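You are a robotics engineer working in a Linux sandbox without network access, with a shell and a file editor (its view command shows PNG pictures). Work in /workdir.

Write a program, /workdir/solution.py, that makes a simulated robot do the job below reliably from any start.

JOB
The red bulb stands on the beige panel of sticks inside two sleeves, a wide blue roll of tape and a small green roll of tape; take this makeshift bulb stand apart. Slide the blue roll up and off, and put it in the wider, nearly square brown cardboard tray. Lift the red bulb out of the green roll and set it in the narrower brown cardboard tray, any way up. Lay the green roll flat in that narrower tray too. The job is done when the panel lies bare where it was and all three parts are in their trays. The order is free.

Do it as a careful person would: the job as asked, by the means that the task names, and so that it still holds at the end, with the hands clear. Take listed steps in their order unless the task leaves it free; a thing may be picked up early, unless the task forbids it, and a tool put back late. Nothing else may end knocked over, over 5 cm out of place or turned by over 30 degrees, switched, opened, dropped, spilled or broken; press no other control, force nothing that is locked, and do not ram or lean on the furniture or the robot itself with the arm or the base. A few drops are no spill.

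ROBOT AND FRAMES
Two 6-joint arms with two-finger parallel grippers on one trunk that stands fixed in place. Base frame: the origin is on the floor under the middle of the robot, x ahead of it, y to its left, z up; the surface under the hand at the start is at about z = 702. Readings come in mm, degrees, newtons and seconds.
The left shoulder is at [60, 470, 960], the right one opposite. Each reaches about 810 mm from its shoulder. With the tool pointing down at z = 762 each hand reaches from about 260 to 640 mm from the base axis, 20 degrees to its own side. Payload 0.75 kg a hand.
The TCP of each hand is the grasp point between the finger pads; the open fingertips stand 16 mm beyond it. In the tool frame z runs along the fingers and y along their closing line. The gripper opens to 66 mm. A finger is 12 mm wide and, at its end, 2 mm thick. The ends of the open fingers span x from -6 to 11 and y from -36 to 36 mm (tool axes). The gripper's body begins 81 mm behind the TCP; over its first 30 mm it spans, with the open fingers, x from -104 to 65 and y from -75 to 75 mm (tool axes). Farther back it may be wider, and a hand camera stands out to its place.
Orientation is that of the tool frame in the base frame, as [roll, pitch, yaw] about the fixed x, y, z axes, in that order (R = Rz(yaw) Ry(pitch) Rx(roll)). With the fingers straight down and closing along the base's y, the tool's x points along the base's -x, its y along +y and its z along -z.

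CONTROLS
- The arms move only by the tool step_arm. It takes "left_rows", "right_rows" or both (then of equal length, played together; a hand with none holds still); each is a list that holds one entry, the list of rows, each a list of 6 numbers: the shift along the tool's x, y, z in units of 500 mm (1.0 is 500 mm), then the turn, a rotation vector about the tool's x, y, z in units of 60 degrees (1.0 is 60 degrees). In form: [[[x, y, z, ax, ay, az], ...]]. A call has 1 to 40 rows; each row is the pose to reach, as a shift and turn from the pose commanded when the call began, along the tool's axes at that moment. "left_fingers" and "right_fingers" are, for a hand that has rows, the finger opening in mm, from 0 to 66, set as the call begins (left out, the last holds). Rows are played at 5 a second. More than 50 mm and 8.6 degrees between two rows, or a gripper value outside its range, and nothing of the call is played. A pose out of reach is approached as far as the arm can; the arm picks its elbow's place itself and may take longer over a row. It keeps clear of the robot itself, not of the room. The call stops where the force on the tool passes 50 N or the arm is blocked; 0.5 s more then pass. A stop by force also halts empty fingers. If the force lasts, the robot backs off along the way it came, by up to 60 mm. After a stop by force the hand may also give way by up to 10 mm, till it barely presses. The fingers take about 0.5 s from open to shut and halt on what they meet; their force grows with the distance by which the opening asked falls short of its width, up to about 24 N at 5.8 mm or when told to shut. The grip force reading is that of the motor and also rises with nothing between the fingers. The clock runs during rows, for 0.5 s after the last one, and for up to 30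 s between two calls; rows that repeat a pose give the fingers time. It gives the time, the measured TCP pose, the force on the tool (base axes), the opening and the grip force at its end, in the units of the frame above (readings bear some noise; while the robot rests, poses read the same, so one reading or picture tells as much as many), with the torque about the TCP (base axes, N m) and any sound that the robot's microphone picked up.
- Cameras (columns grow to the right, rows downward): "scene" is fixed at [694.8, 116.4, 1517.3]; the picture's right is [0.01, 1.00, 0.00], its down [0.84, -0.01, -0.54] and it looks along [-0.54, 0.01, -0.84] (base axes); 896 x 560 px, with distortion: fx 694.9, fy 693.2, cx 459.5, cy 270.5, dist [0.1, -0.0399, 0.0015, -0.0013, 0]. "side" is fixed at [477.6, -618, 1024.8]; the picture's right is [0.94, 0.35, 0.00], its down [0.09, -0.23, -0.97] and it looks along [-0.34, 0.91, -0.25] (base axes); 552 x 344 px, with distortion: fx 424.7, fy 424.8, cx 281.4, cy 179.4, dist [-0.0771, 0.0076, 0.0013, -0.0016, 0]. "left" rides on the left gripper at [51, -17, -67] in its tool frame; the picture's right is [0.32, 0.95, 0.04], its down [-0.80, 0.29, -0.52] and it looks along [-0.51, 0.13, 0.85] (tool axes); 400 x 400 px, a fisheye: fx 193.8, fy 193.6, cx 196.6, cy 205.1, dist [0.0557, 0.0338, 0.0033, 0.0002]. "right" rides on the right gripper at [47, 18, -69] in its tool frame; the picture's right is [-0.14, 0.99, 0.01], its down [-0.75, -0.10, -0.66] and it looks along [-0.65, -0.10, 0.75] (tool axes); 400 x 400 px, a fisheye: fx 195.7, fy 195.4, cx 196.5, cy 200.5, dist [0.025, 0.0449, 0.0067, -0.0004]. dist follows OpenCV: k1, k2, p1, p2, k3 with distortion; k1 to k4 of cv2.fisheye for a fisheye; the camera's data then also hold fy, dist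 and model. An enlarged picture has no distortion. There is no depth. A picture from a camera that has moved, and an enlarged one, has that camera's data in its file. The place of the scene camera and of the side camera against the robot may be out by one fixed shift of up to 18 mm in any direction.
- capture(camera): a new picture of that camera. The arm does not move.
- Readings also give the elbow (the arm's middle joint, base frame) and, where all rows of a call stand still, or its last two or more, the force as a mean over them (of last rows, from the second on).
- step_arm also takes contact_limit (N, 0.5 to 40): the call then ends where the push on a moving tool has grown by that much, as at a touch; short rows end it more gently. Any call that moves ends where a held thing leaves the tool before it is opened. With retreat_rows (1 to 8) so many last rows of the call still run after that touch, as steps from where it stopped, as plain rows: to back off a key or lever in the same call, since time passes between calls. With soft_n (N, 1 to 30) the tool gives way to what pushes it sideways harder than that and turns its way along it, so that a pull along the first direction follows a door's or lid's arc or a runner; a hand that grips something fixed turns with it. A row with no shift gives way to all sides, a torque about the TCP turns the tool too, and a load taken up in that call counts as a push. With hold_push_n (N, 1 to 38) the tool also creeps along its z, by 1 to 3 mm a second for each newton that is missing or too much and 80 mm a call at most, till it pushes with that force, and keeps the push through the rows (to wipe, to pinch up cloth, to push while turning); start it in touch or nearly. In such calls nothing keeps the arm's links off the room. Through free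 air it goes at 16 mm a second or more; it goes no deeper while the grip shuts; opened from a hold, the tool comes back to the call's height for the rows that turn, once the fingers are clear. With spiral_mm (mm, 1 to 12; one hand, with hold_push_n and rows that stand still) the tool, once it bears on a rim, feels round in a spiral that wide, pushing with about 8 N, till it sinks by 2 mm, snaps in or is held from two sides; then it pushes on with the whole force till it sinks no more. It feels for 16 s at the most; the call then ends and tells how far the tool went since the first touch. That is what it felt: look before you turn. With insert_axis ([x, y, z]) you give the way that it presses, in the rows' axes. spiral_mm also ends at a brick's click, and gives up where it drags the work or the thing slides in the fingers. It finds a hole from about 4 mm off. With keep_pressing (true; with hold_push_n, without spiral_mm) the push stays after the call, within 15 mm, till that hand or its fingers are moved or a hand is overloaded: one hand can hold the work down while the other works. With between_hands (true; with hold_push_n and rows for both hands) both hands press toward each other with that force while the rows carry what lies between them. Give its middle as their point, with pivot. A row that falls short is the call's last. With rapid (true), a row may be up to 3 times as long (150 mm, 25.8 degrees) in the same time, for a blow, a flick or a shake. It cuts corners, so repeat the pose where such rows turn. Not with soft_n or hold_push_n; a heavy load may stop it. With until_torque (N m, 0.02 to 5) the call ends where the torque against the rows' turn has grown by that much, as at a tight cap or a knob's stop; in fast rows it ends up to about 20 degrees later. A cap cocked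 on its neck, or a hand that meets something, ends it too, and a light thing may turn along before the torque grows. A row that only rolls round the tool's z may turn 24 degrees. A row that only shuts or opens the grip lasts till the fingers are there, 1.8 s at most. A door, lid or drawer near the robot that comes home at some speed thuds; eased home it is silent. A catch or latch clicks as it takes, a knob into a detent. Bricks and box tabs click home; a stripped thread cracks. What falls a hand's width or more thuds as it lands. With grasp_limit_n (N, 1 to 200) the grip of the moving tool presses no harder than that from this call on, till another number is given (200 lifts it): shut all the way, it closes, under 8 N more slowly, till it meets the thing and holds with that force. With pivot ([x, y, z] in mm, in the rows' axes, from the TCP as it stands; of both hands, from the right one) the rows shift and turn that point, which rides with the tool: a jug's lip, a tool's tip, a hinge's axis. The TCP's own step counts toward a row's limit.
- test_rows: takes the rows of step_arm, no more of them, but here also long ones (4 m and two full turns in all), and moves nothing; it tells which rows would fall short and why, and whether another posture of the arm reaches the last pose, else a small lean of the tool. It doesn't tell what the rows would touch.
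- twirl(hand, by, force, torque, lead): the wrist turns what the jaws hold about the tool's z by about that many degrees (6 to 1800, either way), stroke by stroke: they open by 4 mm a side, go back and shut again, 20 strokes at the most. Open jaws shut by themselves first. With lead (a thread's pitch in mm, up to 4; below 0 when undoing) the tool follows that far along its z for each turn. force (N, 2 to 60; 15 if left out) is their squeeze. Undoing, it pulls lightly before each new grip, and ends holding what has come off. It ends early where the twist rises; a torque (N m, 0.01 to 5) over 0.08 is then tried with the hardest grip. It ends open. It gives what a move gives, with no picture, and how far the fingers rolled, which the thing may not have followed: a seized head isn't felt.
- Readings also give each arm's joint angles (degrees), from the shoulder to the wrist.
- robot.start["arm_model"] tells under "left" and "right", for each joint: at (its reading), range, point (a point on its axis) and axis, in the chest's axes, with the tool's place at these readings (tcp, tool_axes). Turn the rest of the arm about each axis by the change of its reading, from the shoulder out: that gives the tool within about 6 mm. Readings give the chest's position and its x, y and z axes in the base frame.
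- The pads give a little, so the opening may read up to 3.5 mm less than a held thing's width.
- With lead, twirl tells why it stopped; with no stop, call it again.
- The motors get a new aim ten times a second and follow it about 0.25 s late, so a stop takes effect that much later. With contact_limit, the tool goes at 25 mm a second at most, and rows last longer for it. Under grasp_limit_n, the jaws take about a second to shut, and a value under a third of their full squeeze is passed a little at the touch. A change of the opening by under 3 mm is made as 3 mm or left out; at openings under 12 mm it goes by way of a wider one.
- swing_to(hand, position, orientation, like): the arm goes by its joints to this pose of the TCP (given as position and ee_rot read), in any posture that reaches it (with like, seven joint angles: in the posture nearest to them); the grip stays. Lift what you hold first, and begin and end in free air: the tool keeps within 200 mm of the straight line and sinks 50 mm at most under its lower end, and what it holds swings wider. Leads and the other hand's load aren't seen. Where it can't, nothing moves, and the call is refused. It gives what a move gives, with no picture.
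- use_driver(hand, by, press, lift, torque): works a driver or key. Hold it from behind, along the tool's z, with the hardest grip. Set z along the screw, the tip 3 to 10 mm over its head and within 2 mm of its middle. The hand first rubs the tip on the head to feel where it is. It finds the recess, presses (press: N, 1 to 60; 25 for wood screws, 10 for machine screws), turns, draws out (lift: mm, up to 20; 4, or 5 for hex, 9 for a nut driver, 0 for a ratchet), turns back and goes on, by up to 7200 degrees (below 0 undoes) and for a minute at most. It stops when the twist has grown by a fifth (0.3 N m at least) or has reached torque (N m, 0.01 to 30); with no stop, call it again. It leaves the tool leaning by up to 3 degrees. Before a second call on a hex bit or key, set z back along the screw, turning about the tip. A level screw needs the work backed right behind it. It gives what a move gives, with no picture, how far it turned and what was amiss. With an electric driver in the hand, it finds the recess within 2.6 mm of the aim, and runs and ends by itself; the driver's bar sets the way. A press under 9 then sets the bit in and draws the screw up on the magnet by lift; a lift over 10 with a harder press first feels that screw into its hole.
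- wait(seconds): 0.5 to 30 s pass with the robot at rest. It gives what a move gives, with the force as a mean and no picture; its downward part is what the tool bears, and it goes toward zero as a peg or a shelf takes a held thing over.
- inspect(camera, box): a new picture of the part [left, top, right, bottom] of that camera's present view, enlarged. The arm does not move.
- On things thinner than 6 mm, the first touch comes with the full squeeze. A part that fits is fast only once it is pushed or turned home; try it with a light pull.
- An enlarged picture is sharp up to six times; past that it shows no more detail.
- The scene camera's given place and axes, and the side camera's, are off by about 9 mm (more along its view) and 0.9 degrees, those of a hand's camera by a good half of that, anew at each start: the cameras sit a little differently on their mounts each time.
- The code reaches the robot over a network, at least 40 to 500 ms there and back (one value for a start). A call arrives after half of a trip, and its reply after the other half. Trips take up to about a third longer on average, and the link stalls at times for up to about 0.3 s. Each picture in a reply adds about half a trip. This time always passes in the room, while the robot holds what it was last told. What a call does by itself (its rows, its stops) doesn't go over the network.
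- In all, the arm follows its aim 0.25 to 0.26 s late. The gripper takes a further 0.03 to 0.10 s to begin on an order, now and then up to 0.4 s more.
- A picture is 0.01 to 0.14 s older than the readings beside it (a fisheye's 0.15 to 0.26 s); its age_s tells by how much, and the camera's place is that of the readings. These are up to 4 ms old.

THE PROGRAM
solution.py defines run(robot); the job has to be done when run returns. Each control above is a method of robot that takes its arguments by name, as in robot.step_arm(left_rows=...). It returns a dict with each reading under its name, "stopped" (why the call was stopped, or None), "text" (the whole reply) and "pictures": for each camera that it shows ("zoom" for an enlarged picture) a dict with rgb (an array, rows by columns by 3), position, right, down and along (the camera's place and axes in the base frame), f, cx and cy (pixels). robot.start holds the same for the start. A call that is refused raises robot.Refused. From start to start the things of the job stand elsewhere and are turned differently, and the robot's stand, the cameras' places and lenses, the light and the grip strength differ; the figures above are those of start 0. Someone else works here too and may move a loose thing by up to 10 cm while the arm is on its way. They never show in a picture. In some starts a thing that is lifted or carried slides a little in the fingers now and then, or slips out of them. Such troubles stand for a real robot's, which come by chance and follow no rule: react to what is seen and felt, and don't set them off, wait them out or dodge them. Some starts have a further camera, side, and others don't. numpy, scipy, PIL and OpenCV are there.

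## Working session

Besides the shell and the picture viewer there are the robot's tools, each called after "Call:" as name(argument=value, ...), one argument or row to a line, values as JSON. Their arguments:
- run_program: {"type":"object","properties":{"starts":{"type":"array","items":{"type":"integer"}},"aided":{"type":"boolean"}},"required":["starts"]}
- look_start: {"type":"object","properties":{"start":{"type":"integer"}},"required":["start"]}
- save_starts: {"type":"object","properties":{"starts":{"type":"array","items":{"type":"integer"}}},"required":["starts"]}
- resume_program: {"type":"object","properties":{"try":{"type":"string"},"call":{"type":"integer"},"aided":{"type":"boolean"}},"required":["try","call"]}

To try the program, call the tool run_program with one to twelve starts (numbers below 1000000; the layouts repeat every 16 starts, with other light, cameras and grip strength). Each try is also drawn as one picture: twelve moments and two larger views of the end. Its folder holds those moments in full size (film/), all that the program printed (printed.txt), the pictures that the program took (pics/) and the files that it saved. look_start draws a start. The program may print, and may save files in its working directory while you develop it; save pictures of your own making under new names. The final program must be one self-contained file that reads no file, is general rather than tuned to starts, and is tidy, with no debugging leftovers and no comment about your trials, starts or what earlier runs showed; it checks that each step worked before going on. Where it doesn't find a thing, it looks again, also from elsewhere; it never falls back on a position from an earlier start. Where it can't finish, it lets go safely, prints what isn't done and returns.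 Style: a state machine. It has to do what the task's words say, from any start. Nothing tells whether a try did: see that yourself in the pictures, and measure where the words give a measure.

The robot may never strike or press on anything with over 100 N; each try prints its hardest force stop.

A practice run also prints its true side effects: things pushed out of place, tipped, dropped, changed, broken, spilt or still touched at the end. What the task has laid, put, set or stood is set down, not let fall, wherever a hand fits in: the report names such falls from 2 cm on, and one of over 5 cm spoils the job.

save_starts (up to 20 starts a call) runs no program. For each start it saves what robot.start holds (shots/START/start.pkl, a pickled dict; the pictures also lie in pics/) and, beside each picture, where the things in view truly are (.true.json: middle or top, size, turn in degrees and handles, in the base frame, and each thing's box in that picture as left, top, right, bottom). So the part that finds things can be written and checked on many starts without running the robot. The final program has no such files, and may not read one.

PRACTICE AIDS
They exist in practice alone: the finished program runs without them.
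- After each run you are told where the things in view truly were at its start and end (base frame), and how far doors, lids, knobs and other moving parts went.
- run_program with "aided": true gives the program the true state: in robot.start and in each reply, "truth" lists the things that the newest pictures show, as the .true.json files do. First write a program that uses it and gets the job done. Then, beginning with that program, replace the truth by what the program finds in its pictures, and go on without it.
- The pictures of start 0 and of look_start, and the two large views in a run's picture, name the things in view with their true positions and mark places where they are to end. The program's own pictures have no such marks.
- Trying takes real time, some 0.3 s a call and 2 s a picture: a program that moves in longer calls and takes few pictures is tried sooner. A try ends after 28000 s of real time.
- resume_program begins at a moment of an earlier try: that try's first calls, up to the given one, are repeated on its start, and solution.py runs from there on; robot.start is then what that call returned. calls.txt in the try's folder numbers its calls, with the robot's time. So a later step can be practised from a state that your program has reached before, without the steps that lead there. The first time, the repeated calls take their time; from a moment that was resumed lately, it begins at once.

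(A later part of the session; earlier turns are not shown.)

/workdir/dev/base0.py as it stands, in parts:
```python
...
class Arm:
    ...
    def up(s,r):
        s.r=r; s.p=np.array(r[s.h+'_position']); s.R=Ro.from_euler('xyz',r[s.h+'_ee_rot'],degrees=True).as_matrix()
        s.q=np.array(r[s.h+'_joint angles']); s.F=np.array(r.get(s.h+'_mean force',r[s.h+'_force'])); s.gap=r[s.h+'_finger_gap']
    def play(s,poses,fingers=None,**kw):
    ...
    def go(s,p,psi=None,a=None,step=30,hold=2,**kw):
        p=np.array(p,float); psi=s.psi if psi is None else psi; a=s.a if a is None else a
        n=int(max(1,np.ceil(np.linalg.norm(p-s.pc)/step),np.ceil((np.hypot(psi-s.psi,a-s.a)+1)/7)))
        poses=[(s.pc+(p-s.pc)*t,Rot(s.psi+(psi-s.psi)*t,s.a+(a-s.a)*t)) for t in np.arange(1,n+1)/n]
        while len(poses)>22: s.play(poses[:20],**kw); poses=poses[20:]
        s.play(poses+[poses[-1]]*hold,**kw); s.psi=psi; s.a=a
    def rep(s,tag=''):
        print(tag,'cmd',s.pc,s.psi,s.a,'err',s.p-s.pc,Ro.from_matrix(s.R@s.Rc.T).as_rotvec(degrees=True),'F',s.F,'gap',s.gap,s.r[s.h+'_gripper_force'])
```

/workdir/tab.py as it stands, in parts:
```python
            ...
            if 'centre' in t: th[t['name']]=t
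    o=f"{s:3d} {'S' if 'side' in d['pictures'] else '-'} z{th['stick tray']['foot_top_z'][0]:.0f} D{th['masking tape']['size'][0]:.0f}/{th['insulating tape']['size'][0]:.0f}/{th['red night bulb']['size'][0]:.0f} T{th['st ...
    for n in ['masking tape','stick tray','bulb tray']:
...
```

View /workdir/pics/z.png

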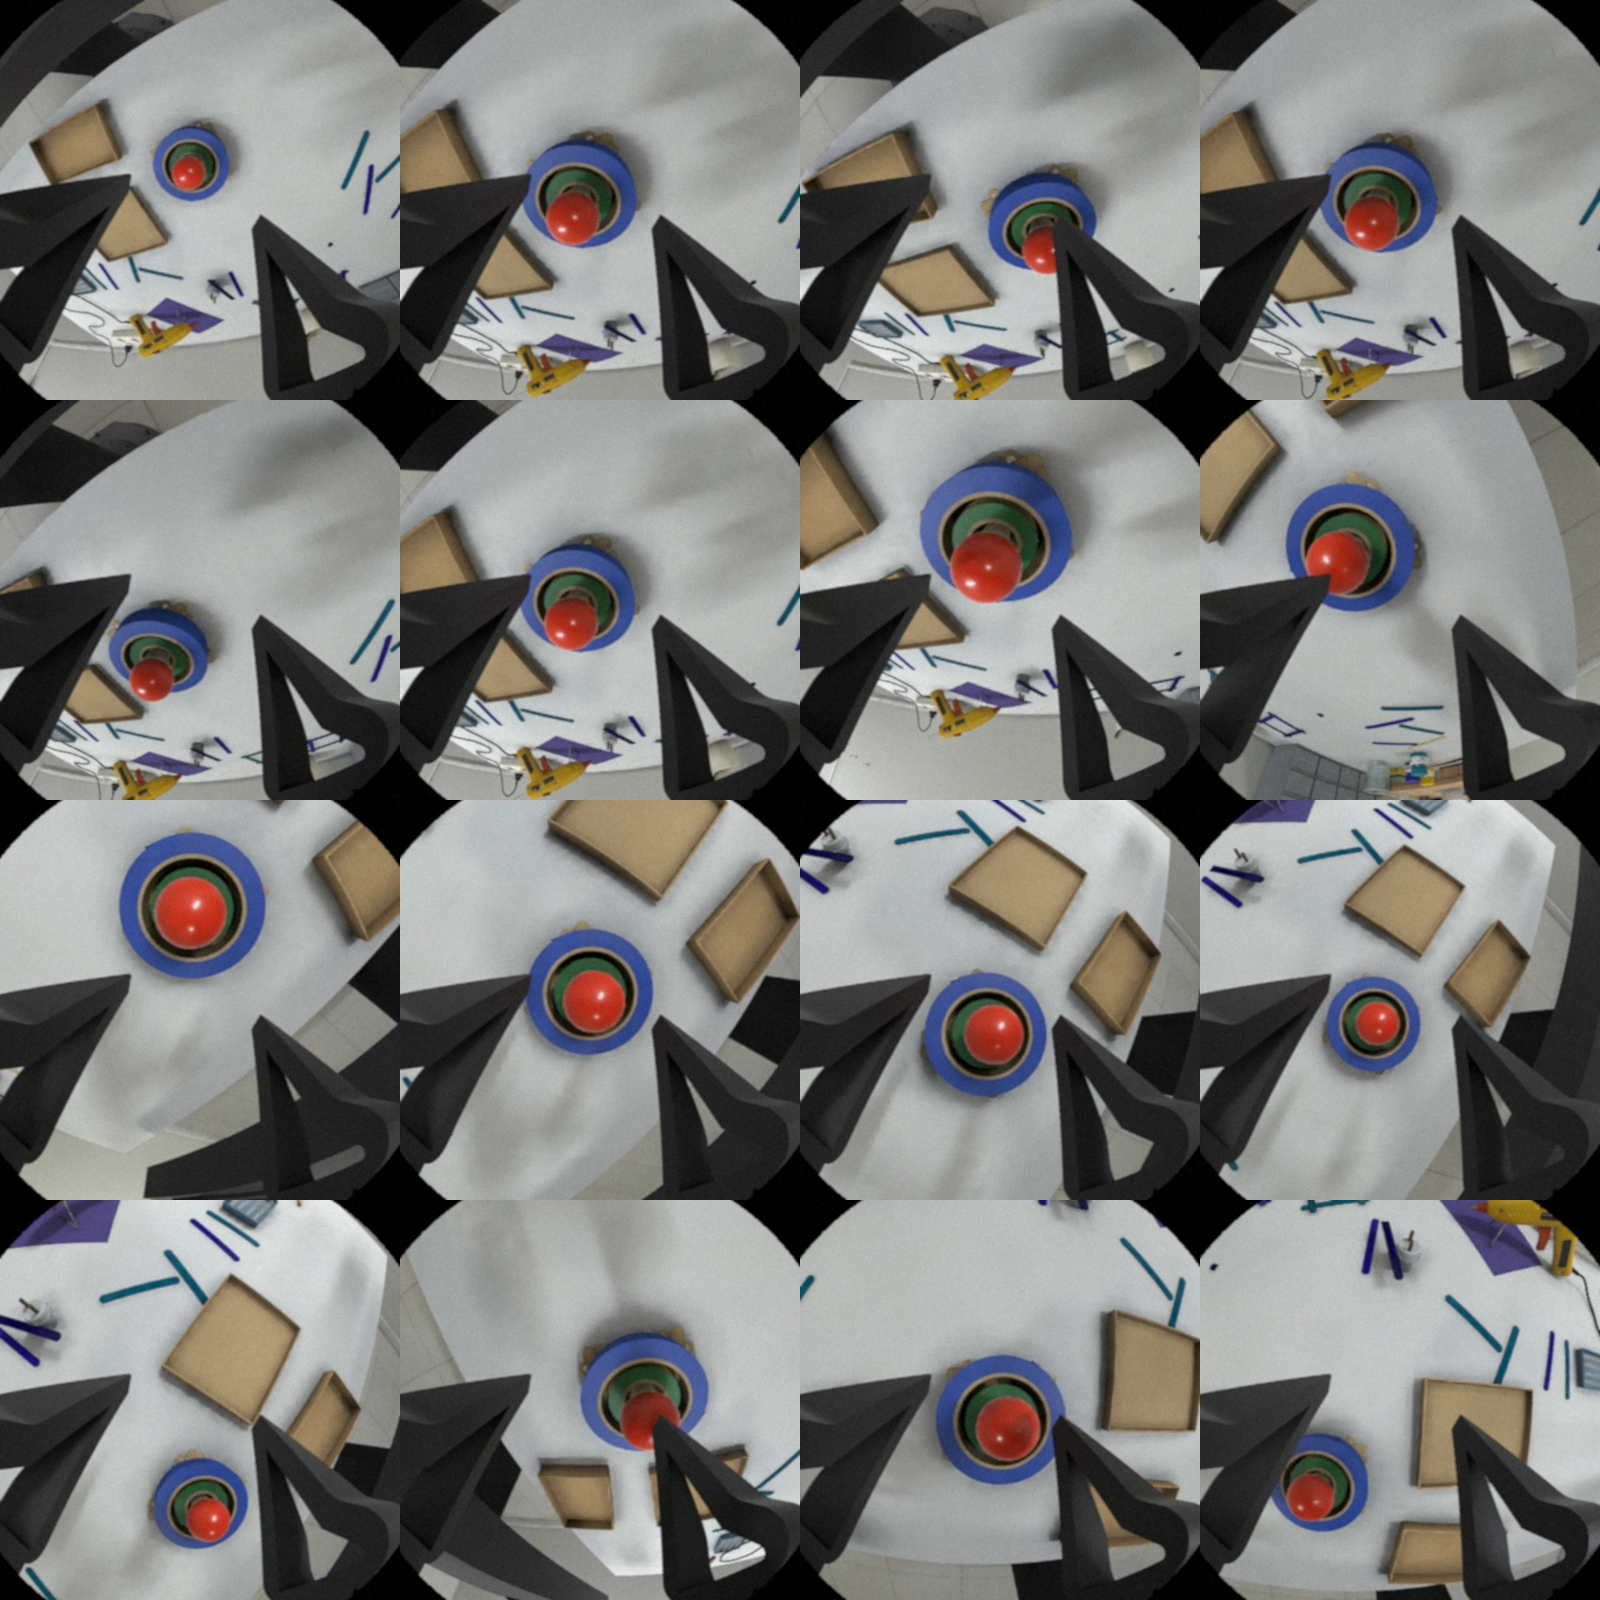

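```bash
cd /workdir; cat > dev/vis0.py <<'E'
import numpy as np, cv2
from scipy.ndimage import map_coordinates
from scipy.spatial.transform import Rotation as Ro
from scipy.optimize import least_squares
def unit(v): return v/np.linalg.norm(v,axis=-1,keepdims=True)
class View:
    def __init__(s,pic):
        s.rgb=pic['rgb']; s.pos=np.array(pic['position'],float)
        u,_,vt=np.linalg.svd(np.column_stack([pic['right'],pic['down'],pic['along']])); s.axes=u@vt
        s.K=np.array([[pic['f'],0,pic['cx']],[0,pic.get('fy',pic['f']),pic['cy']],[0,0,1.]])
        s.dist=np.array(pic.get('dist',np.zeros(5)),float); s.fish=pic.get('model')=='fisheye'
        im=cv2.GaussianBlur(s.rgb.astype(np.float32),(0,0),0.8)
        px=im[::4,::4].reshape(-1,3); lo=px.min(1)
        white=np.median(px[lo>=np.percentile(lo,85)],0)
        s.im=im/white.astype(np.float32)
        h,sat,v=cv2.split(cv2.cvtColor(s.im,cv2.COLOR_RGB2HSV)); s.hsv=h,sat,v
        r,g,b=cv2.split(s.im)
        s.masks=dict(red=((h<14)|(h>340))&(sat>.5)&(v>.18),blue=(h>208)&(h<238)&(sat>.42)&(v>.14),green=(h>95)&(h<168)&(sat>.3)&(sat*v>.04),brown=(h>15)&(h<52)&(sat>.22)&(sat<.8)&(sat*v>.06))
        s.tone=dict(red=r-g,blue=b-r,green=g-r,brown=r-b)
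    def rays(s,uv):
        uv=np.asarray(uv,float).reshape(-1,2)
        if not s.fish:
            xy=cv2.undistortPoints(uv[:,None],s.K,s.dist)[:,0]
            return unit(np.c_[xy,np.ones(len(xy))])
        xy=(uv-s.K[:2,2])/np.diag(s.K)[:2]; rd=np.linalg.norm(xy,axis=1)+1e-9
        t=np.linspace(0,1.7,400); th=np.interp(rd,t*np.polyval(np.r_[s.dist[::-1],1],t*t),t)
        return np.c_[xy*(np.sin(th)/rd)[:,None],np.cos(th)]
    def pix(s,c):
        c=np.asarray(c,float).reshape(-1,3)
        if not s.fish: return cv2.projectPoints(c,np.zeros(3),np.zeros(3),s.K,s.dist)[0][:,0]
        r=np.linalg.norm(c[:,:2],axis=1)+1e-9; t=np.arctan2(r,c[:,2])
        return c[:,:2]*(t*np.polyval(np.r_[s.dist[::-1],1],t*t)/r)[:,None]*np.diag(s.K)[:2]+s.K[:2,2]
    def edges(s,name,minarea=60):
        m=cv2.morphologyEx(s.masks[name].astype(np.uint8),cv2.MORPH_OPEN,np.ones((3,3),np.uint8))
        cs=[c[:,0] for c in cv2.findContours(m,cv2.RETR_LIST if name in('blue','green') else cv2.RETR_EXTERNAL,cv2.CHAIN_APPROX_NONE)[0] if cv2.contourArea(c)>minarea]
        if not cs: return np.zeros((0,2)),np.zeros((0,2))
        p=np.vstack(cs)[::2]
        sm=cv2.GaussianBlur(m.astype(np.float32),(0,0),1.5)
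        n=-np.c_[cv2.Sobel(sm,-1,1,0)[p[:,1],p[:,0]],cv2.Sobel(sm,-1,0,1)[p[:,1],p[:,0]]]; n=unit(n+1e-9)
        t=np.arange(-2.5,3.6,.25); q=p[:,None]+t[:,None]*n[:,None]
        pr=map_coordinates(s.tone[name],[q[...,1],q[...,0]],order=1)
        hi=pr.max(1); lo=pr.min(1); k=((pr-lo[:,None])/(hi-lo+1e-6)[:,None]); k=np.maximum.accumulate(k[:,::-1],1)[:,::-1]
        off=t[0]-.125+.25*np.clip((k-.3)/.4,0,1).sum(1)
        H,W=m.shape; ok=(p.min(1)>3)&(p[:,0]<W-4)&(p[:,1]<H-4)
        return (p+off[:,None]*n)[ok],n[ok]
def at_z(o,d,z): return o[:2]+d[:,:2]*((z-o[2])/np.minimum(d[:,2],-1e-3))[:,None]
def cyl(o,d,c,z0,z1,R):
    a=at_z(o,d,z1)-c; e=at_z(o,d,z0)-c-a
    t=np.clip(-(a*e).sum(1)/((e*e).sum(1)+1e-9),0,1)
    return np.linalg.norm(a+t[:,None]*e,axis=1)-R
def box(o,d,c,yaw,z0,z1,half):
    M=np.array([[np.cos(yaw),-np.sin(yaw)],[np.sin(yaw),np.cos(yaw)]])
    a=(at_z(o,d,z1)-c)@M; b=(at_z(o,d,z0)-c)@M
    t=np.linspace(0,1,21)[:,None,None]
    return (np.abs(a+t*(b-a))-half).max(2).min(0)
def sph(o,d,c,r): return np.linalg.norm(np.cross(d,c-o),axis=1)-r
E
cat > dev/an1.py <<'E'
import sys,pickle; sys.path.insert(0,'dev')
from vis0 import *
np.set_printoptions(precision=1,suppress=True,linewidth=200)
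def models(th,rin=0.715):
    m=th['masking tape']; D=m['size'][0]; c=np.array(m['centre']); H=m['size'][2]
    M={'blue':[lambda o,d:cyl(o,d,c[:2],c[2]-H/2,c[2]+H/2,D/2),lambda o,d:rin*D/2-np.linalg.norm(at_z(o,d,c[2]+H/2)-c[:2],axis=1)],'brown':[]}
    b=th['red night bulb']; r=b['size'][0]/2; bc=np.array(b['centre'])+[0,0,b['size'][2]/2-r]
    M['red']=[lambda o,d:sph(o,d,bc,r)]
    for n in('stick tray','bulb tray'):
        t=th[n]; M['brown'].append(lambda o,d,t=t:box(o,d,np.array(t['centre'][:2]),np.radians(t['yaw']),t['centre'][2]-t['size'][2]/2,t['centre'][2]+t['size'][2]/2,np.array(t['size'][:2])/2))
    return M
def truepose(v,th,draw=False):
    M=models(th); E={}
    for k in M:
        p,n=v.edges(k); E[k]=(v.rays(p),v.rays(p+n),p) if len(p) else None
    x=np.zeros(6)
    for gate in(25,14,7,3,2):
        R=Ro.from_rotvec(x[3:],degrees=True).as_matrix()@v.axes; o=v.pos+x[:3]; S=[]
        for k in M:
            if E[k] is None: continue
            a,b,p=E[k]
            for f in M[k]:
                r0=f(o,a@R.T); g=f(o,b@R.T)-r0; rng=np.abs((th['masking tape']['centre'][2]-o[2])/(a@R.T)[:,2])
                ok=(g>0.5*rng/v.K[0,0])&(np.abs(r0)<gate*g)
                S.append((f,a[ok],g[ok],p[ok]))
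        def res(x):
            R=Ro.from_rotvec(x[3:],degrees=True).as_matrix()@v.axes; o=v.pos+x[:3]
            return np.concatenate([f(o,a@R.T)/g for f,a,g,_ in S]+[x/[30,30,30,10,10,10]])
        sol=least_squares(res,x,loss='cauchy',f_scale=gate/4); x=sol.x
    R=Ro.from_rotvec(x[3:],degrees=True).as_matrix()@v.axes; o=v.pos+x[:3]
    return o,R,[(len(a),round(float(np.median(f(o,a@R.T))),1) if len(a) else 0) for f,a,g,_ in S],np.std(sol.fun)
if __name__=='__main__':
  for run in sys.argv[1:]:
    D=pickle.load(open(run+'/log.pkl','rb')); th={t['name']:t for t in D['start']['truth'] if 'centre' in t}; out=[]
    for e in D['log']:
        v=View(e['pic']); o,R,info,sd=truepose(v,th); h=e['h']
        p=np.array(e['r'][h+'_position']); dR=R@v.axes.T; pt=o+dR@(p-v.pos)
        q=np.array(e['r'][h+'_joint angles']); az=np.radians(-q[0] if h=='left' else q[0]); B=Ro.from_euler('z',az).as_matrix()
        print(q[[0,1,3,4,5,6]].round(),'dtcp',B.T@(pt-p),'drot',B.T@Ro.from_matrix(dR).as_rotvec(degrees=True),[i[1] for i in info],'%.2f'%sd)
        out.append(dict(h=h,q=q,p=p,o=o,R=R,pos=v.pos,axes=v.axes,r=e['r'],sd=sd,info=info))
    pickle.dump(out,open(run+'/tp.pkl','wb')); print()
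E
python3 dev/an1.py runs/005_start0 runs/005_start1 runs/005_start8
```

```text
[ 45.  12. 105.  -0.  63.   0.] dtcp [-5.   8.8 -1.9] drot [-1.6  0.6  1.9] [-0.4, -2.2, -0.7, -0.4, 0.1] 0.72
[ 45.  22. 111.  -0.  46.   0.] dtcp [-4.3 10.7 -2.3] drot [-0.7  0.7  2.2] [-0.0, -1.9, -1.2, -0.2, -0.2] 0.74
[ 55.  24. 110.  -1.  46.  10.] dtcp [-5.5 10.1 -3.7] drot [-0.4  1.1  2.6] [-0.2, -1.9, -2.2, -0.0, -0.3] 0.79
[ 45.  23. 111.  -1.  46.   0.] dtcp [-4.1 10.7 -2.6] drot [-0.7  0.7  2.2] [-0.0, -1.9, -1.6, -0.2, -0.3] 0.75
[ 45.  16. 125.  -1.  40.   0.] dtcp [-4.5 10.2 -1. ] drot [-1.1  1.3  3.3] [-0.1, -2.1, -1.5, -0.2, -0.5] 0.79
[ 45.  23. 112.  -1.  45.   0.] dtcp [-4.  10.5 -2.4] drot [-0.6  0.7  2.2] [0.0, -1.9, -1.1, -0.1, -0.3] 0.71
[ 45.  23. 118.  -1.  21.   1.] dtcp [-2.6 13.9 -3.5] drot [-0.   0.9  3.1] [-0.0, -1.7, -1.3, -0.1, -0.3] 0.73
[ 45.  23. 111.  -1.  45.  80.] dtcp [-9.3  5.3 -2.5] drot [-1.3  2.   2.3] [-0.3, -1.4, -0.1, -0.2, -0.2] 0.80
[ 45.  23. 111.  -0.  46. 150.] dtcp [-7.2 -1.4 -2.8] drot [-2.   0.7  1.7] [-0.1, -1.4, 0, -0.0, -0.0] 0.79
[ 40.  23. 115.  25.  28. 124.] dtcp [-2.9  0.5 -2.1] drot [-2.4  1.4  2.2] [-0.3, -1.4, -0.3, -1.1, 0.0] 0.74
[ 33.  23. 127.  94.  25.  51.] dtcp [2.1 2.9 0.7] drot [-2.4 -0.   2.3] [-0.3, -1.5, -0.6, -1.3, -0.0] 0.74
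[ 34.  14. 127.  71.  26.  77.] dtcp [0.4 0.4 1.2] drot [-2.5  0.2  1.9] [-0.2, -1.9, -0.5, -1.2, 0.0] 0.75
[ 37.  30. 101.  47.  29. 104.] dtcp [-2.5  2.  -0.3] drot [-2.8  0.3  1.8] [-0.8, -1.2, -0.4, -0.8, 0.0] 0.66
[ 45.  24. 111.  -0.  46. -80.] dtcp [ 3.4  5.6 -2.7] drot [-1.5  0.4  2.6] [-0.0, -1.8, -0.3, -1.4, -0.3] 0.67
[ 53.  23. 121. -57.  22. -91.] dtcp [-1.1  8.3 -5.5] drot [-1.2  0.8  3.3] [-0.1, -1.3, -0.8, -0.2, 0.0] 0.70
[  53.   30.  101.  -47.   29. -105.] dtcp [-2.6  8.3 -5.4] drot [-1.4  0.1  2.7] [-1.0, -0.8, -0.3, -0.7, 0.0] 0.76
[ 45.  24. 111.  -0.  46.  -0.] dtcp [-4.1 10.9 -2.2] drot [-0.6  0.7  2.2] [0.0, -1.9, -1.3, -0.1, -0.2] 0.71

[48. 23. 84.  0. 74.  0.] dtcp [ 2.8 -2.  -2.4] drot [-2.4 -1.7 -0.5] [-0.3, -2.0, -1.2, 0.1, -0.1] 0.73
[48. 31. 90.  0. 58.  0.] dtcp [ 6.1  0.5 -3.1] drot [-3.3 -1.1  0.8] [-0.1, -1.6, -0.8, 0, -0.3] 0.73
[56. 31. 89. -0. 59.  9.] dtcp [ 4.3 -0.2 -4.5] drot [-1.9 -1.8 -0.7] [-0.1, -1.7, -1.1, -2.3, 0.5] 0.84
[48. 31. 90. -0. 59.  0.] dtcp [ 6.1  0.6 -3. ] drot [-3.4 -1.   0.9] [-0.1, -1.5, -0.6, 0, -0.3] 0.74
[ 48.  23. 106.  -0.  52.   0.] dtcp [ 5.7  1.3 -3.6] drot [-2.6 -1.2 -0.4] [-0.1, -1.9, -2.1, -1.2, -0.8] 0.81
[48. 31. 91. -0. 58.  0.] dtcp [ 6.1  0.5 -3.1] drot [-3.2 -1.1  0.8] [-0.1, -1.6, -0.9, 0, -0.3] 0.74
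[48. 30. 99.  0. 34. -0.] dtcp [ 7.7  3.5 -0.6] drot [-1.9 -0.9  1.4] [-0.1, -1.5, -0.4, -2.8, -0.1] 0.75
[48. 31. 90.  0. 58. 80.] dtcp [ 2.1  6.8 -2.5] drot [-2.3  0.9 -0.5] [-0.1, -1.4, -0.0, 0, 0.2] 0.88
[ 48.  31.  90.   0.  58. 150.] dtcp [ -1.6 -16.6  -2.5] drot [-9.7 -1.1 39.9] [0.0, -0.4, 0, 0, -0.3] 0.60
[ 43.  31.  96.  18.  39. 133.] dtcp [-4.   4.4 -4.9] drot [-1.6 -0.   0.3] [-0.4, -0.9, -0.1, -0.1, -0.1] 0.69
[ 38.  28. 109.  68.  26.  82.] dtcp [-0.   7.6 -5.1] drot [-0.4 -0.7  1.3] [-0.2, -1.3, -0.7, -0.6, -0.2] 0.71
[ 38.  21. 109.  54.  30.  98.] dtcp [-0.9  6.5 -4.4] drot [-0.8 -1.1  0.9] [-0.3, -1.5, -0.4, -0.4, -0.4] 0.64
[ 41.  39.  77.  33.  39. 122.] dtcp [-4.1  6.4 -3.3] drot [-1.4 -1.3  0.6] [-0.8, -1.0, -0.1, -0.6, -0.4] 0.59
[ 48.  33.  90.  -0.  59. -80.] dtcp [ 1.2 -7.4 -3.8] drot [-3.3 -0.7  0.1] [-0.0, -1.5, -1.4, -0.8, -0.4] 0.70
[  54.   29.  103.  -37.   30. -113.] dtcp [-6.  -0.7 -7.8] drot [-1.5  0.5  0.8] [-0.1, -1.3, -0.5, -0.7, -0.3] 0.76
[  54.   39.   77.  -32.   39. -123.] dtcp [-7.9  1.1 -8.8] drot [-2.1  0.2  0.2] [-1.3, -0.6, -0.1, -0.0, -0.6] 0.63
[48. 33. 90.  0. 59. -0.] dtcp [ 6.4  0.1 -3.6] drot [-3.4 -1.   1. ] [-0.1, -1.5, -0.8, 0, -0.2] 0.74

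[45. 40. 51.  0. 89.  0.] dtcp [ 5.1  9.5 -3.2] drot [-1.3 -2.2 -0.2] [-0.5, -2.0, -1.6, -0.4, -0.1] 0.62
[45. 44. 62.  0. 73.  0.] dtcp [ 6.9  8.5 -3.7] drot [-0.7 -2.1  0.1] [-0.4, -1.5, -0.9, -0.1, -0.1] 0.74
[53. 45. 60.  0. 74.  7.] dtcp [ 5.4  8.9 -4. ] drot [-1.3 -2.1 -0.1] [-0.3, -1.6, -1.4, -0.1, 0.1] 0.69
[46. 45. 62.  0. 73.  0.] dtcp [ 6.4  8.1 -3.9] drot [-0.6 -2.   0.2] [-0.2, -1.6, -1.2, -0.2, -0.2] 0.78
[46. 35. 83.  0. 63.  0.] dtcp [ 6.2  8.7 -3.5] drot [-0.9 -2.   0.1] [-0.0, -1.8, -1.6, -0.1, -0.5] 0.67
[46. 44. 63.  0. 72.  0.] dtcp [ 6.5  8.2 -3.9] drot [-0.6 -2.1  0.2] [-0.3, -1.6, -1.0, -0.2, -0.1] 0.78
[46. 42. 74.  0. 47. -0.] dtcp [ 8.5 10.1  0.7] drot [-1.  -1.5  0.9] [-0.1, -1.4, -0.2, 0.0, -0.0] 0.68
[46. 45. 62.  0. 73. 80.] dtcp [-11.2   3.2  -3.5] drot [-1.2 -1.5  0.6] [-0.2, -1.4, -0.1, 0, -0.1] 0.82
[ 45.  45.  62.   0.  73. 150.] dtcp [-11.6 -14.4  -4. ] drot [-0.4 -2.   0.2] [-0.2, -1.1, 0, -0.5, -0.2] 0.71
[ 42.  44.  70.  14.  52. 139.] dtcp [-10.1 -12.6  -3.4] drot [-0.1 -1.9  0.8] [-0.3, -1.1, -0.7, -0.5, -0.1] 0.69
[ 38.  38.  88.  49.  32. 105.] dtcp [-8.9 -9.4 -4.9] drot [ 0.3 -1.2  1.7] [-0.3, -1.3, -0.4, -0.5, -0.1] 0.76
[ 38.  32.  86.  40.  38. 115.] dtcp [-9.4 -9.2 -4.3] drot [-0.2 -1.8  1.2] [-0.6, -1.4, -0.7, -0.4, -0.2] 0.59
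[ 40.  58.  39.  24.  56. 136.] dtcp [-12.7 -10.7  -3.6] drot [-0.8 -2.4  0.8] [-1.0, -1.1, -0.2, -0.3, -0.3] 0.71
[ 38.  69.  14.  27.  77. 123.] dtcp [-13.5 -10.   -4.3] drot [-1.1 -2.7  0.3] [-1.4, -0.6, -0.1, -0.6, -0.2] 0.64
[34. 70. 21. 48. 82. 62.] dtcp [-10.6  -0.4 -10.8] drot [-1.4 -2.3  1.1] [-0.7, 0.0, -0.3, -0.2, -0.6] 0.69
[39. 47. 68. 57. 68. 46.] dtcp [ -7.2   1.5 -10.4] drot [-0.6 -1.5  1.9] [-0.7, -1.3, -0.7, -0.3, -0.3] 0.64
[ 42.  42.  68.  23.  38. 175.] dtcp [ -3.2 -16.    1.3] drot [-0.7 -2.1  0.9] [-1.0, -1.0, -0.3, -0.7, -0.2] 0.67
```

```bash
cd /workdir; cat > dev/kin0.py <<'E'
import numpy as np
from scipy.spatial.transform import Rotation as Ro
def fk(m,q):
    R=np.eye(3); t=np.zeros(3)
    for a,p,d in zip(m['axis'],m['point'],np.radians(np.array(q)-m['at'])):
        a=np.array(a); p=np.array(p)
        if not a.any(): continue
        S=Ro.from_rotvec(a/np.linalg.norm(a)*d).as_matrix(); t=t+R@(p-S@p); R=R@S
    return R@m['tcp']+t+[0,0,960],R@np.array(m['tool_axes']).T
def ik(m,p,R,q):
    from scipy.optimize import least_squares
    def f(q):
        a,b=fk(m,q); return np.r_[a-p,3*Ro.from_matrix(b@R.T).as_rotvec(degrees=True),q[2]]
    return least_squares(f,q).x
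E
cat > dev/an2.py <<'E'
import sys,pickle; sys.path.insert(0,'dev')
from kin0 import *
from scipy.optimize import least_squares
np.set_printoptions(precision=2,suppress=True,linewidth=200)
for run in sys.argv[1:]:
    D=pickle.load(open(run+'/log.pkl','rb')); m=D['start']['arm_model']['left']; T=pickle.load(open(run+'/tp.pkl','rb'))
    for e in D['log'][:14]:
        q=np.array(e['r']['left_joint angles']); p,R=fk(m,q); Rm=Ro.from_euler('xyz',e['r']['left_ee_rot'],degrees=True).as_matrix()
        if run[-1]!='1': print((p-e['r']['left_position']).round(1),Ro.from_matrix(R@Rm.T).as_rotvec(degrees=True).round(1),'q-qc',(q-ik(m,e['pc'],e['Rc'],q))[[0,1,3,4,5,6]],q[[0,1,3,4,5,6]].round())
    T=[t for t in T if np.linalg.norm(Ro.from_matrix(t['R']@t['axes'].T).as_rotvec(degrees=True))<8]
    def res(x):
        o=[]
        for t in T:
            p0,R0=fk(m,t['q']); p1,R1=fk(m,t['q']+np.insert(x[:6],2,0)); dR=R1@R0.T
            pos=t['p']+p1-p0+dR@(t['pos']-t['p'])+R1@x[6:9]+x[12:15]; A=dR@t['axes']@Ro.from_rotvec(x[9:12],degrees=True).as_matrix()
            E=t['R']@A.T; g=t['p']-[0,0,70]
            o.append(np.r_[t['o']+E@(g-pos)-g,Ro.from_matrix(E).as_rotvec(degrees=True)])
        return np.r_[np.ravel(o),x/np.r_[[3]*6,[10]*3,[1]*3,[10]*3]]
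    s=least_squares(res,np.zeros(15)); print(s.x,'rms',s.fun[:-15].reshape(-1,6).std(0))
E
python3 dev/an2.py runs/005_start0 runs/005_start1 runs/005_start8
```

```text
[-0.1 -0.3 -0.2] [0.  0.1 0. ] q-qc [-0.11 -0.55 -0.52 -0.3   0.31  0.34] [ 45.  12. 105.  -0.  63.   0.]
[-0.1  0.2 -0.1] [ 0.  0. -0.] q-qc [-0.11 -0.7  -0.2  -0.4   0.04  0.24] [ 45.  22. 111.  -0.  46.   0.]
[-0.   0.1 -0.3] [0.  0.1 0. ] q-qc [-0.27 -0.55  0.35 -0.61 -0.15  0.28] [ 55.  24. 110.  -1.  46.  10.]
[-0.1  0.3 -0. ] [0.1 0.  0. ] q-qc [-0.01  0.2  -0.6  -0.6   0.24  0.34] [ 45.  23. 111.  -1.  46.   0.]
[-0.   0.1  0.1] [ 0.  0. -0.] q-qc [ 0.09  1.23 -0.51 -0.6   0.23  0.44] [ 45.  16. 125.  -1.  40.   0.]
[-0.3  0.2 -0.2] [ 0.1  0.  -0.1] q-qc [-0.01 -0.6   0.3  -0.6  -0.16  0.34] [ 45.  23. 112.  -1.  45.   0.]
[0.5 0.2 0. ] [-0.  -0.1 -0.1] q-qc [-0.01  1.42 -0.65 -1.29  0.48  0.93] [ 45.  23. 118.  -1.  21.   1.]
[ 0.3 -0.2  0.2] [ 0. -0. -0.] q-qc [ 0.21 -0.07 -0.44 -0.76 -0.1   0.5 ] [ 45.  23. 111.  -1.  45.  80.]
[-0.1 -0.2 -0.4] [ 0.   0.1 -0. ] q-qc [ 0.1  -0.05 -0.38 -0.53  0.26  0.07] [ 45.  23. 111.  -0.  46. 150.]
[ 0.5 -0.2  0. ] [ 0.  -0.1  0. ] q-qc [ 0.01  0.57 -0.69 -0.73  0.54  0.49] [ 40.  23. 115.  25.  28. 124.]
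[0.1 0.1 0.1] [ 0. -0. -0.] q-qc [ 0.01  0.46 -0.4   0.16 -0.21 -0.26] [ 33.  23. 127.  94.  25.  51.]
[-0.   0.1  0.4] [ 0.1 -0.  -0.1] q-qc [ 0.11  0.96  0.53 -0.04 -0.47  0.04] [ 34.  14. 127.  71.  26.  77.]
[0.6 0.2 0.6] [-0.1 -0.   0. ] q-qc [-0.27 -0.44  0.43  0.08 -0.2  -0.25] [ 37.  30. 101.  47.  29. 104.]
[0.  0.  0.2] [-0.  -0.1 -0. ] q-qc [ 0.06  1.32 -0.53 -0.34  0.29  0.16] [ 45.  24. 111.  -0.  46. -80.]
[-1.22  0.25 -0.29  2.41  1.08 -0.43 -0.11  5.62  2.55 -0.2   0.57  0.38  0.79  2.51  0.28] rms [0.47 0.36 0.65 0.23 0.36 0.32]
[-0.65 -0.23 -0.49  2.72  0.19 -1.58 -6.48  1.09  2.85 -0.47 -0.31 -0.04 -1.4   4.31 -5.26] rms [0.45 0.64 0.63 0.41 0.55 0.54]
[ 0.   0.3 -0.8] [ 0.   0.  -0.1] q-qc [-0.05 -0.67  0.83  0.2  -0.31  0.14] [45. 40. 51.  0. 89.  0.]
[0.2 0.1 0.1] [0. 0. 0.] q-qc [-0.05 -0.65 -0.7   0.2   0.19  0.04] [45. 44. 62.  0. 73.  0.]
[0.1 0.  0.1] [-0.  -0.1  0. ] q-qc [-0.03 -0.51  0.3  -0.01 -0.35 -0.23] [53. 45. 60.  0. 74.  7.]
[0.4 0.1 0.2] [-0.  -0.  -0.1] q-qc [ 0.25  0.55 -0.4   0.    0.19  0.14] [46. 45. 62.  0. 73.  0.]
[ 0.6 -0.1  0.2] [-0.  -0.  -0.1] q-qc [ 0.15  1.68 -0.62 -0.    0.08  0.04] [46. 35. 83.  0. 63.  0.]
[-0.4 -0.2 -0. ] [-0.  -0.  -0.1] q-qc [ 0.25 -1.05  1.    0.   -0.61  0.04] [46. 44. 63.  0. 72.  0.]
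[-0.3 -0.3 -0.3] [ 0.   0.1 -0. ] q-qc [ 0.15  1.85 -0.53  0.2   0.43 -0.16] [46. 42. 74.  0. 47. -0.]
[0.2 0.1 0.4] [-0. -0.  0.] q-qc [ 0.15  0.18 -0.55  0.16  0.05 -0.44] [46. 45. 62.  0. 73. 80.]
[0.6 0.2 0.4] [-0. -0.  0.] q-qc [ 0.04  0.19 -0.48  0.18  0.11 -0.26] [ 45.  45.  62.   0.  73. 150.]
[-0.1 -0.   0. ] [-0.1  0.  -0. ] q-qc [ 0.09  1.76 -0.2   0.19  0.07 -0.18] [ 42.  44.  70.  14.  52. 139.]
[ 0.1 -0.1 -0.3] [0.1 0.  0.1] q-qc [ 0.23  1.71 -0.38  0.06  0.17  0.21] [ 38.  38.  88.  49.  32. 105.]
[-0.4 -0.   0. ] [-0.   0.1  0. ] q-qc [ 0.13  1.36  0.67  0.17 -0.03 -0.02] [ 38.  32.  86.  40.  38. 115.]
[ 0.1 -0.4  0.5] [-0.1 -0.1  0. ] q-qc [-0.03 -0.39  0.28  0.14 -0.17  0.15] [ 40.  58.  39.  24.  56. 136.]
[ 0.1 -0.2  0.1] [-0.1 -0.1 -0. ] q-qc [  -7.26   24.45  -47.71   26.75    3.93 -156.68] [ 38.  69.  14.  27.  77. 123.]
[-0.15  0.21 -0.49  0.82 -1.52 -0.35 -6.62 13.79  4.81  0.22 -0.05 -0.12 -7.58  2.26  0.54] rms [0.61 0.86 0.51 0.34 0.31 0.24]
```

```bash
cd /workdir; cat > dev/an3.py <<'E'
import sys,pickle; sys.path.insert(0,'dev')
from kin0 import *
np.set_printoptions(precision=2,suppress=True,linewidth=200)
for run in sys.argv[1:]:
    D=pickle.load(open(run+'/log.pkl','rb')); m=D['start']['arm_model']['left']; X=[];Y=[]
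    for e in D['log'][:13]:
        q=np.array(e['r']['left_joint angles']); p,R=fk(m,q); J=[]
        for j in (0,1,3,4,5,6):
            p1,R1=fk(m,q+np.eye(7)[j]*.01); J.append(np.r_[(p1-p)/1000,Ro.from_matrix(R1@R.T).as_rotvec()]/np.radians(.01))
        Y.append(np.array(J)@np.r_[e['r']['left_mean force'],e['r']['left_ft_torque']]); X.append((q-ik(m,e['pc'],e['Rc'],q))[[0,1,3,4,5,6]])
    X=np.array(X);Y=np.array(Y)
    for j in range(6):
        c=np.polyfit(Y[:,j],X[:,j],1); print(j,'deg/Nm, off',c,'res %.2f'%np.std(np.polyval(c,Y[:,j])-X[:,j]),'tau',Y[:,j].min().round(2),Y[:,j].max().round(2))
E
python3 dev/an3.py runs/005_start0 runs/005_start1 runs/005_start8
cat dev/base0.py > solution.py; cat >> solution.py <<'E'
def run(robot):
    import sys; sys.stdout=open('log.txt','w')
    L=Arm(robot,'left'); R=Arm(robot,'right'); log=[]
    sc=robot.start['pictures']['side']
    def zoom(p,w):
        d=np.array(p)-sc['position']; c=np.array([d@sc['right'],d@sc['down']])/(d@sc['along'])*sc['f']+[sc['cx'],sc['cy']]
        pic=robot.inspect(camera='side',box=[int(c[0]-w*1.6),int(c[1]-w),int(c[0]+w*1.6),int(c[1]+w)])['pictures']['zoom']; log.append(dict(kind='side',pic=pic,r=R.r))
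    def hand(A):
        log.append(dict(kind=A.h,pic=robot.capture(camera=A.h)['pictures'][A.h],r=A.r))
    L.go([380,480,1050])
    P=np.array([440,-300,1025.]); az=np.degrees(np.arctan2(*(P-sc['position'])[[1,0]]))
    R.go(P,az+90,0,fingers=0); zoom(R.p+[0,0,15],48)
    R.go(P-[0,0,120]); log.append(dict(kind='side',pic=robot.capture(camera='side')['pictures']['side'],r=R.r))
    R.go(P-[0,0,120],az+180,fingers=30); log.append(dict(kind='side',pic=robot.capture(camera='side')['pictures']['side'],r=R.r))
    R.go(P); zoom(R.p+[0,0,15],48)
    L.go([330,330,850],180,0)
    for g in (66,40,20,8,0,66): L.go(L.pc,fingers=g,hold=5); hand(L); L.rep()
    L.go([330,330,745]); L.rep()
    L.go([330,330,690],contact_limit=4,step=5); L.rep(); print(L.r['text'])
    L.pc=L.p.copy()
    L.go(L.pc); L.rep()
    for k in range(3): L.go(L.pc-[0,0,3]); L.rep()
    for k in range(8): L.go(L.pc+[0,0,5]); L.rep()
    L.go([330,330,850]); L.rep(); L.go([330,330,745]); L.rep()
    pickle.dump(dict(log=log,start=robot.start),open('log.pkl','wb')); sys.stdout.flush()
E
```

```text
0 deg/Nm, off [-0.05 -0.02] res 0.14 tau -0.31 0.48
1 deg/Nm, off [0.3  0.17] res 0.57 tau -2.09 3.22
2 deg/Nm, off [ 0.15 -0.15] res 0.16 tau -3.77 4.2
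3 deg/Nm, off [-0.51 -0.48] res 0.36 tau -0.44 0.29
4 deg/Nm, off [-0.11  0.04] res 0.26 tau -2.12 2.17
5 deg/Nm, off [-0.34  0.27] res 0.31 tau -0.11 0.09
0 deg/Nm, off [-0.22  0.09] res 0.11 tau -0.67 0.75
1 deg/Nm, off [0.18 0.18] res 0.78 tau -2.62 3.98
2 deg/Nm, off [ 0.1  -0.06] res 0.22 tau -4.48 5.29
3 deg/Nm, off [-0.57  0.  ] res 0.17 tau -0.52 0.36
4 deg/Nm, off [-0.11  0.18] res 0.18 tau -2.57 2.9
5 deg/Nm, off [-0.99  0.07] res 0.29 tau -0.1 0.08
0 deg/Nm, off [-0.06  0.11] res 0.10 tau -1.25 1.82
1 deg/Nm, off [-0.04  0.49] res 1.04 tau -3.16 4.8
2 deg/Nm, off [ 0.1  -0.04] res 0.29 tau -5.9 6.97
3 deg/Nm, off [-0.17  0.11] res 0.08 tau -0.55 0.38
4 deg/Nm, off [-0.06 -0.02] res 0.14 tau -4.23 5.52
5 deg/Nm, off [ 2.06 -0.01] res 0.17 tau -0.08 0.06
```

Call:
run_program(
  starts=[0],
)

```text
start 0: the program ran to its end; ended at 55 s after 38 calls; force stops 0; side effects: none; picture: runs/006_start0/film.png
truly, at the start (base frame, mm): masking tape middle [362.0, 169.0, 717.0], turned 69.0 degrees; stick tray middle [422.0, -14.0, 709.0], turned -89.0 degrees; red night bulb middle [362.0, 169.0, 738.0], turned -75.0 degrees; bulb tray top [258.0, 7.0, 706.0], turned -98.0 degrees; insulating tape middle [362.0, 169.0, 714.0], turned 165.0 degrees; bulb tray middle [258.0, 7.0, 712.0], turned -98.0 degrees; popsicle stick middle [529.0, -54.0, 703.0], turned 157.0 degrees; popsicle stick middle [540.0, -144.0, 703.0], turned -13.0 degrees; popsicle stick middle [453.0, 416.0, 703.0], turned -32.0 degrees; popsicle stick middle [533.0, -191.0, 703.0], turned -2.0 degrees; stick panel middle [362.0, 169.0, 704.0], turned -89.0 degrees; popsicle stick middle [563.0, -3.0, 703.0], turned -126.0 degrees; hot glue stick middle [517.0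, -273.0, 711.0], turned -90.0 degrees; popsicle stick middle [520.0, 442.0, 703.0], turned -6.0 degrees; hot glue stick middle [533.0, -274.0, 711.0], turned -88.0 degrees; refill tray middle [541.0, -274.0, 709.0], turned -89.0 degrees
truly, at the end (base frame, mm): masking tape middle [362.0, 169.0, 717.0], turned 69.0 degrees; stick tray middle [422.0, -14.0, 709.0], turned -89.0 degrees; red night bulb middle [362.0, 169.0, 738.0], turned -75.0 degrees; bulb tray top [258.0, 7.0, 706.0], turned -98.0 degrees; insulating tape middle [362.0, 169.0, 714.0], turned 165.0 degrees; popsicle stick middle [453.0, 416.0, 703.0], turned -32.0 degrees; stick panel middle [362.0, 169.0, 704.0], turned -89.0 degrees; popsicle stick middle [520.0, 442.0, 703.0], turned -6.0 degrees; popsicle stick middle [481.0, 502.0, 703.0], turned -60.0 degrees; popsicle stick middle [511.0, 572.0, 703.0], turned 9.0 degrees; hot glue stick middle [517.0, -273.0, 711.0], turned -90.0 degrees; popsicle stick middle [571.0, 537.0, 703.0], turned -35.0 degrees; hot glue stick middle [533.0, -274.0, 711.0], turned -88.0 degrees; hot glue stick middle [549.0, -276.0, 711.0], turned -90.0 degrees; refill tray middle [541.0, -274.0, 709.0], turned -89.0 degrees; hot glue stick middle [564.0, -272.0, 711.0], turned -88.0 degrees
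truly, parts that move: beige peg jaw turns from 0 (shut) to 19 (open) degrees: -0 at the start, -0 to -0 on the way, -0 at the end; brown peg jaw turns from 0 (shut) to 19 (open) degrees: -0 at the start, -0 to -0 on the way, -0 at the end
```

```bash
cd /workdir; d=$(ls -d runs/* | tail -1); echo $d; grep -v '^right_\|^chest' $d/log.txt; python3 - $d <<'E'
import sys,pickle; sys.path.insert(0,'dev')
from vis0 import *
D=pickle.load(open(sys.argv[1]+'/log.pkl','rb')); ims=[]
for i,e in enumerate(D['log'][:4]):
    v=View(e['pic']); p=np.array(e['r']['right_position']); R=Ro.from_euler('xyz',e['r']['right_ee_rot'],degrees=True).as_matrix()
    k=8 if i in(0,3) else 2.8; W,H=760,600
    u,w=np.meshgrid((np.arange(W)-W/2)/k,(np.arange(H)-H)/k+25)
    P=p+u[...,None]*R[:,0 if i<2 else 1]+w[...,None]*R[:,2]
    uv=v.pix((P.reshape(-1,3)-v.pos)@v.axes).reshape(H,W,2).astype(np.float32)
    im=cv2.remap(v.rgb,uv[...,0],uv[...,1],cv2.INTER_CUBIC); im=(255*(im/255.)**.6).astype(np.uint8)
    s=10 if i in(0,3) else 20
    for g in range(-200,200,s):
        x=int(W/2+g*k); y=int(H+(g-25)*k)
        cv2.line(im,(x,0),(x,H),(255,0,0),1); cv2.line(im,(0,y),(W,y),(255,0,0),1); cv2.putText(im,str(g),(x+2,12),0,.4,(0,0,255)); cv2.putText(im,str(g),(2,y-2),0,.4,(0,0,255))
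    ims.append(im[...,::-1])
cv2.imwrite('pics/z.png',np.vstack([np.hstack(ims[:2]),np.hstack(ims[:1:-1])]))
E
```

```text
runs/006_start0
 cmd [330. 330. 850.] 180 0 err [ 4.5 -2.1  5.7] [-0.3 -0.7 -0.1] F [ 1.9 -0.1  6.4] gap 66.0 0.1
 cmd [330. 330. 850.] 180 0 err [ 4.4 -2.1  5.6] [-0.3 -0.7 -0.1] F [0.2 0.1 5.2] gap 40.0 0.1
 cmd [330. 330. 850.] 180 0 err [ 4.4 -2.1  5.4] [-0.3 -0.7 -0.1] F [-0.2  0.4  4.8] gap 20.0 0.0
 cmd [330. 330. 850.] 180 0 err [ 4.3 -2.1  5.2] [-0.3 -0.7 -0.1] F [0.  0.3 4.8] gap 8.0 0.1
 cmd [330. 330. 850.] 180 0 err [ 5.  -1.7  5.2] [-0.3 -0.9 -0.2] F [ 2.1 -0.2  5.6] gap 0.0 18.7
 cmd [330. 330. 850.] 180 0 err [ 4.8 -1.9  5.2] [-0.2 -0.9 -0.2] F [-0.3  0.6  3.2] gap 65.5 0.0
 cmd [330. 330. 745.] 180 0 err [ 4.2 -3.1  5.3] [-0.2 -0.7 -0.2] F [ 2.  -0.9  5.6] gap 65.5 0.0
STOP stopped in row 6 (left hand): the force on the tool changed by as much as was asked; the commanded pose now lies on the row's line, as far along as the tool got
{'stopped in row 6 (left hand)': "the force on the tool changed by as much as was asked; the commanded pose now lies on the row's line, as far along as the tool got"}
 cmd [330. 330. 690.] 180 0 err [-1.6 -0.2 37.5] [ 0.5  0.6 -0.3] F [-1.7  0.8 -7.5] gap 65.5 0.0
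time_s: 35.1
left_position: [328.4, 329.8, 727.5]
left_ee_rot: [179.5, -0.6, 179.7]
left_force: [-1.7, 0.8, -7.5]
left_ft_torque: [-0.19, -0.31, -0.01]
left_finger_gap: 65.5
left_gripper_force: 0.0
left_joint angles: [27.7, 26.3, 0.0, 130.3, -0.4, 24.2, 27.7]
left_elbow: [224.9, 382.9, 1202.9]
left joints allow a turn about the tool's z of: [200.0, -150.0]
stopped in row 6 (left hand): the force on the tool changed by as much as was asked; the commanded pose now lies on the row's line, as far along as the tool got
 cmd [328.4 329.8 727.5] 180 0 err [-0.1  0.1  0. ] [ 0.5  0.6 -0.3] F [ 1.2 -1.2 -8. ] gap 65.5 0.1
 cmd [328.4 329.8 724.5] 180 0 err [ 0.9 -0.5  3. ] [ 0.4  0.3 -0.3] F [ 1.1 -1.  -2.2] gap 65.5 0.0
 cmd [328.4 329.8 721.5] 180 0 err [ 2.4 -0.7  6.1] [ 0.2 -0.  -0.2] F [-4.2  1.3  3.7] gap 65.5 0.1
 cmd [328.4 329.8 718.5] 180 0 err [ 3.3 -1.4  6.8] [-0.  -0.3 -0.2] F [-5.4  2.1  7.3] gap 65.5 0.1
 cmd [328.4 329.8 723.5] 180 0 err [1.3 0.1 2. ] [ 0.3  0.2 -0.1] F [-1.8 -0.2 -4. ] gap 65.5 0.1
 cmd [328.4 329.8 728.5] 180 0 err [ 0.1  1.4 -1.6] [ 0.4  0.8 -0.2] F [  1.3  -1.7 -10.9] gap 65.5 0.2
 cmd [328.4 329.8 733.5] 180 0 err [ 0.8  1.5 -1.6] [ 0.4  0.7 -0.2] F [  3.9  -2.9 -11.1] gap 65.5 0.1
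 cmd [328.4 329.8 738.5] 180 0 err [ 1.1  1.6 -1.9] [ 0.4  0.8 -0.2] F [  2.8  -1.4 -11. ] gap 65.5 0.0
 cmd [328.4 329.8 743.5] 180 0 err [ 2.   0.9 -1.4] [ 0.3  0.7 -0.2] F [  6.   -3.2 -11.1] gap 65.5 0.1
 cmd [328.4 329.8 748.5] 180 0 err [ 2.1  0.9 -1.4] [ 0.3  0.7 -0.2] F [  5.3  -2.  -10.8] gap 65.5 0.0
 cmd [328.4 329.8 753.5] 180 0 err [ 2.5  0.6 -1.3] [ 0.3  0.5 -0.2] F [  8.7  -3.2 -10.8] gap 65.5 0.0
 cmd [328.4 329.8 758.5] 180 0 err [ 2.5  0.5 -1.3] [ 0.3  0.6 -0.2] F [  7.2  -3.3 -10.7] gap 65.5 0.1
 cmd [330. 330. 850.] 180 0 err [-1.8  2.1 -3.5] [ 0.6  1.1 -0.2] F [-0.3 -0.3 -9.3] gap 65.5 0.0
 cmd [330. 330. 745.] 180 0 err [ 6.1 -2.9  8.8] [-0.3 -0.6 -0.3] F [ 2.2 -0.1  5.4] gap 65.5 0.1
```

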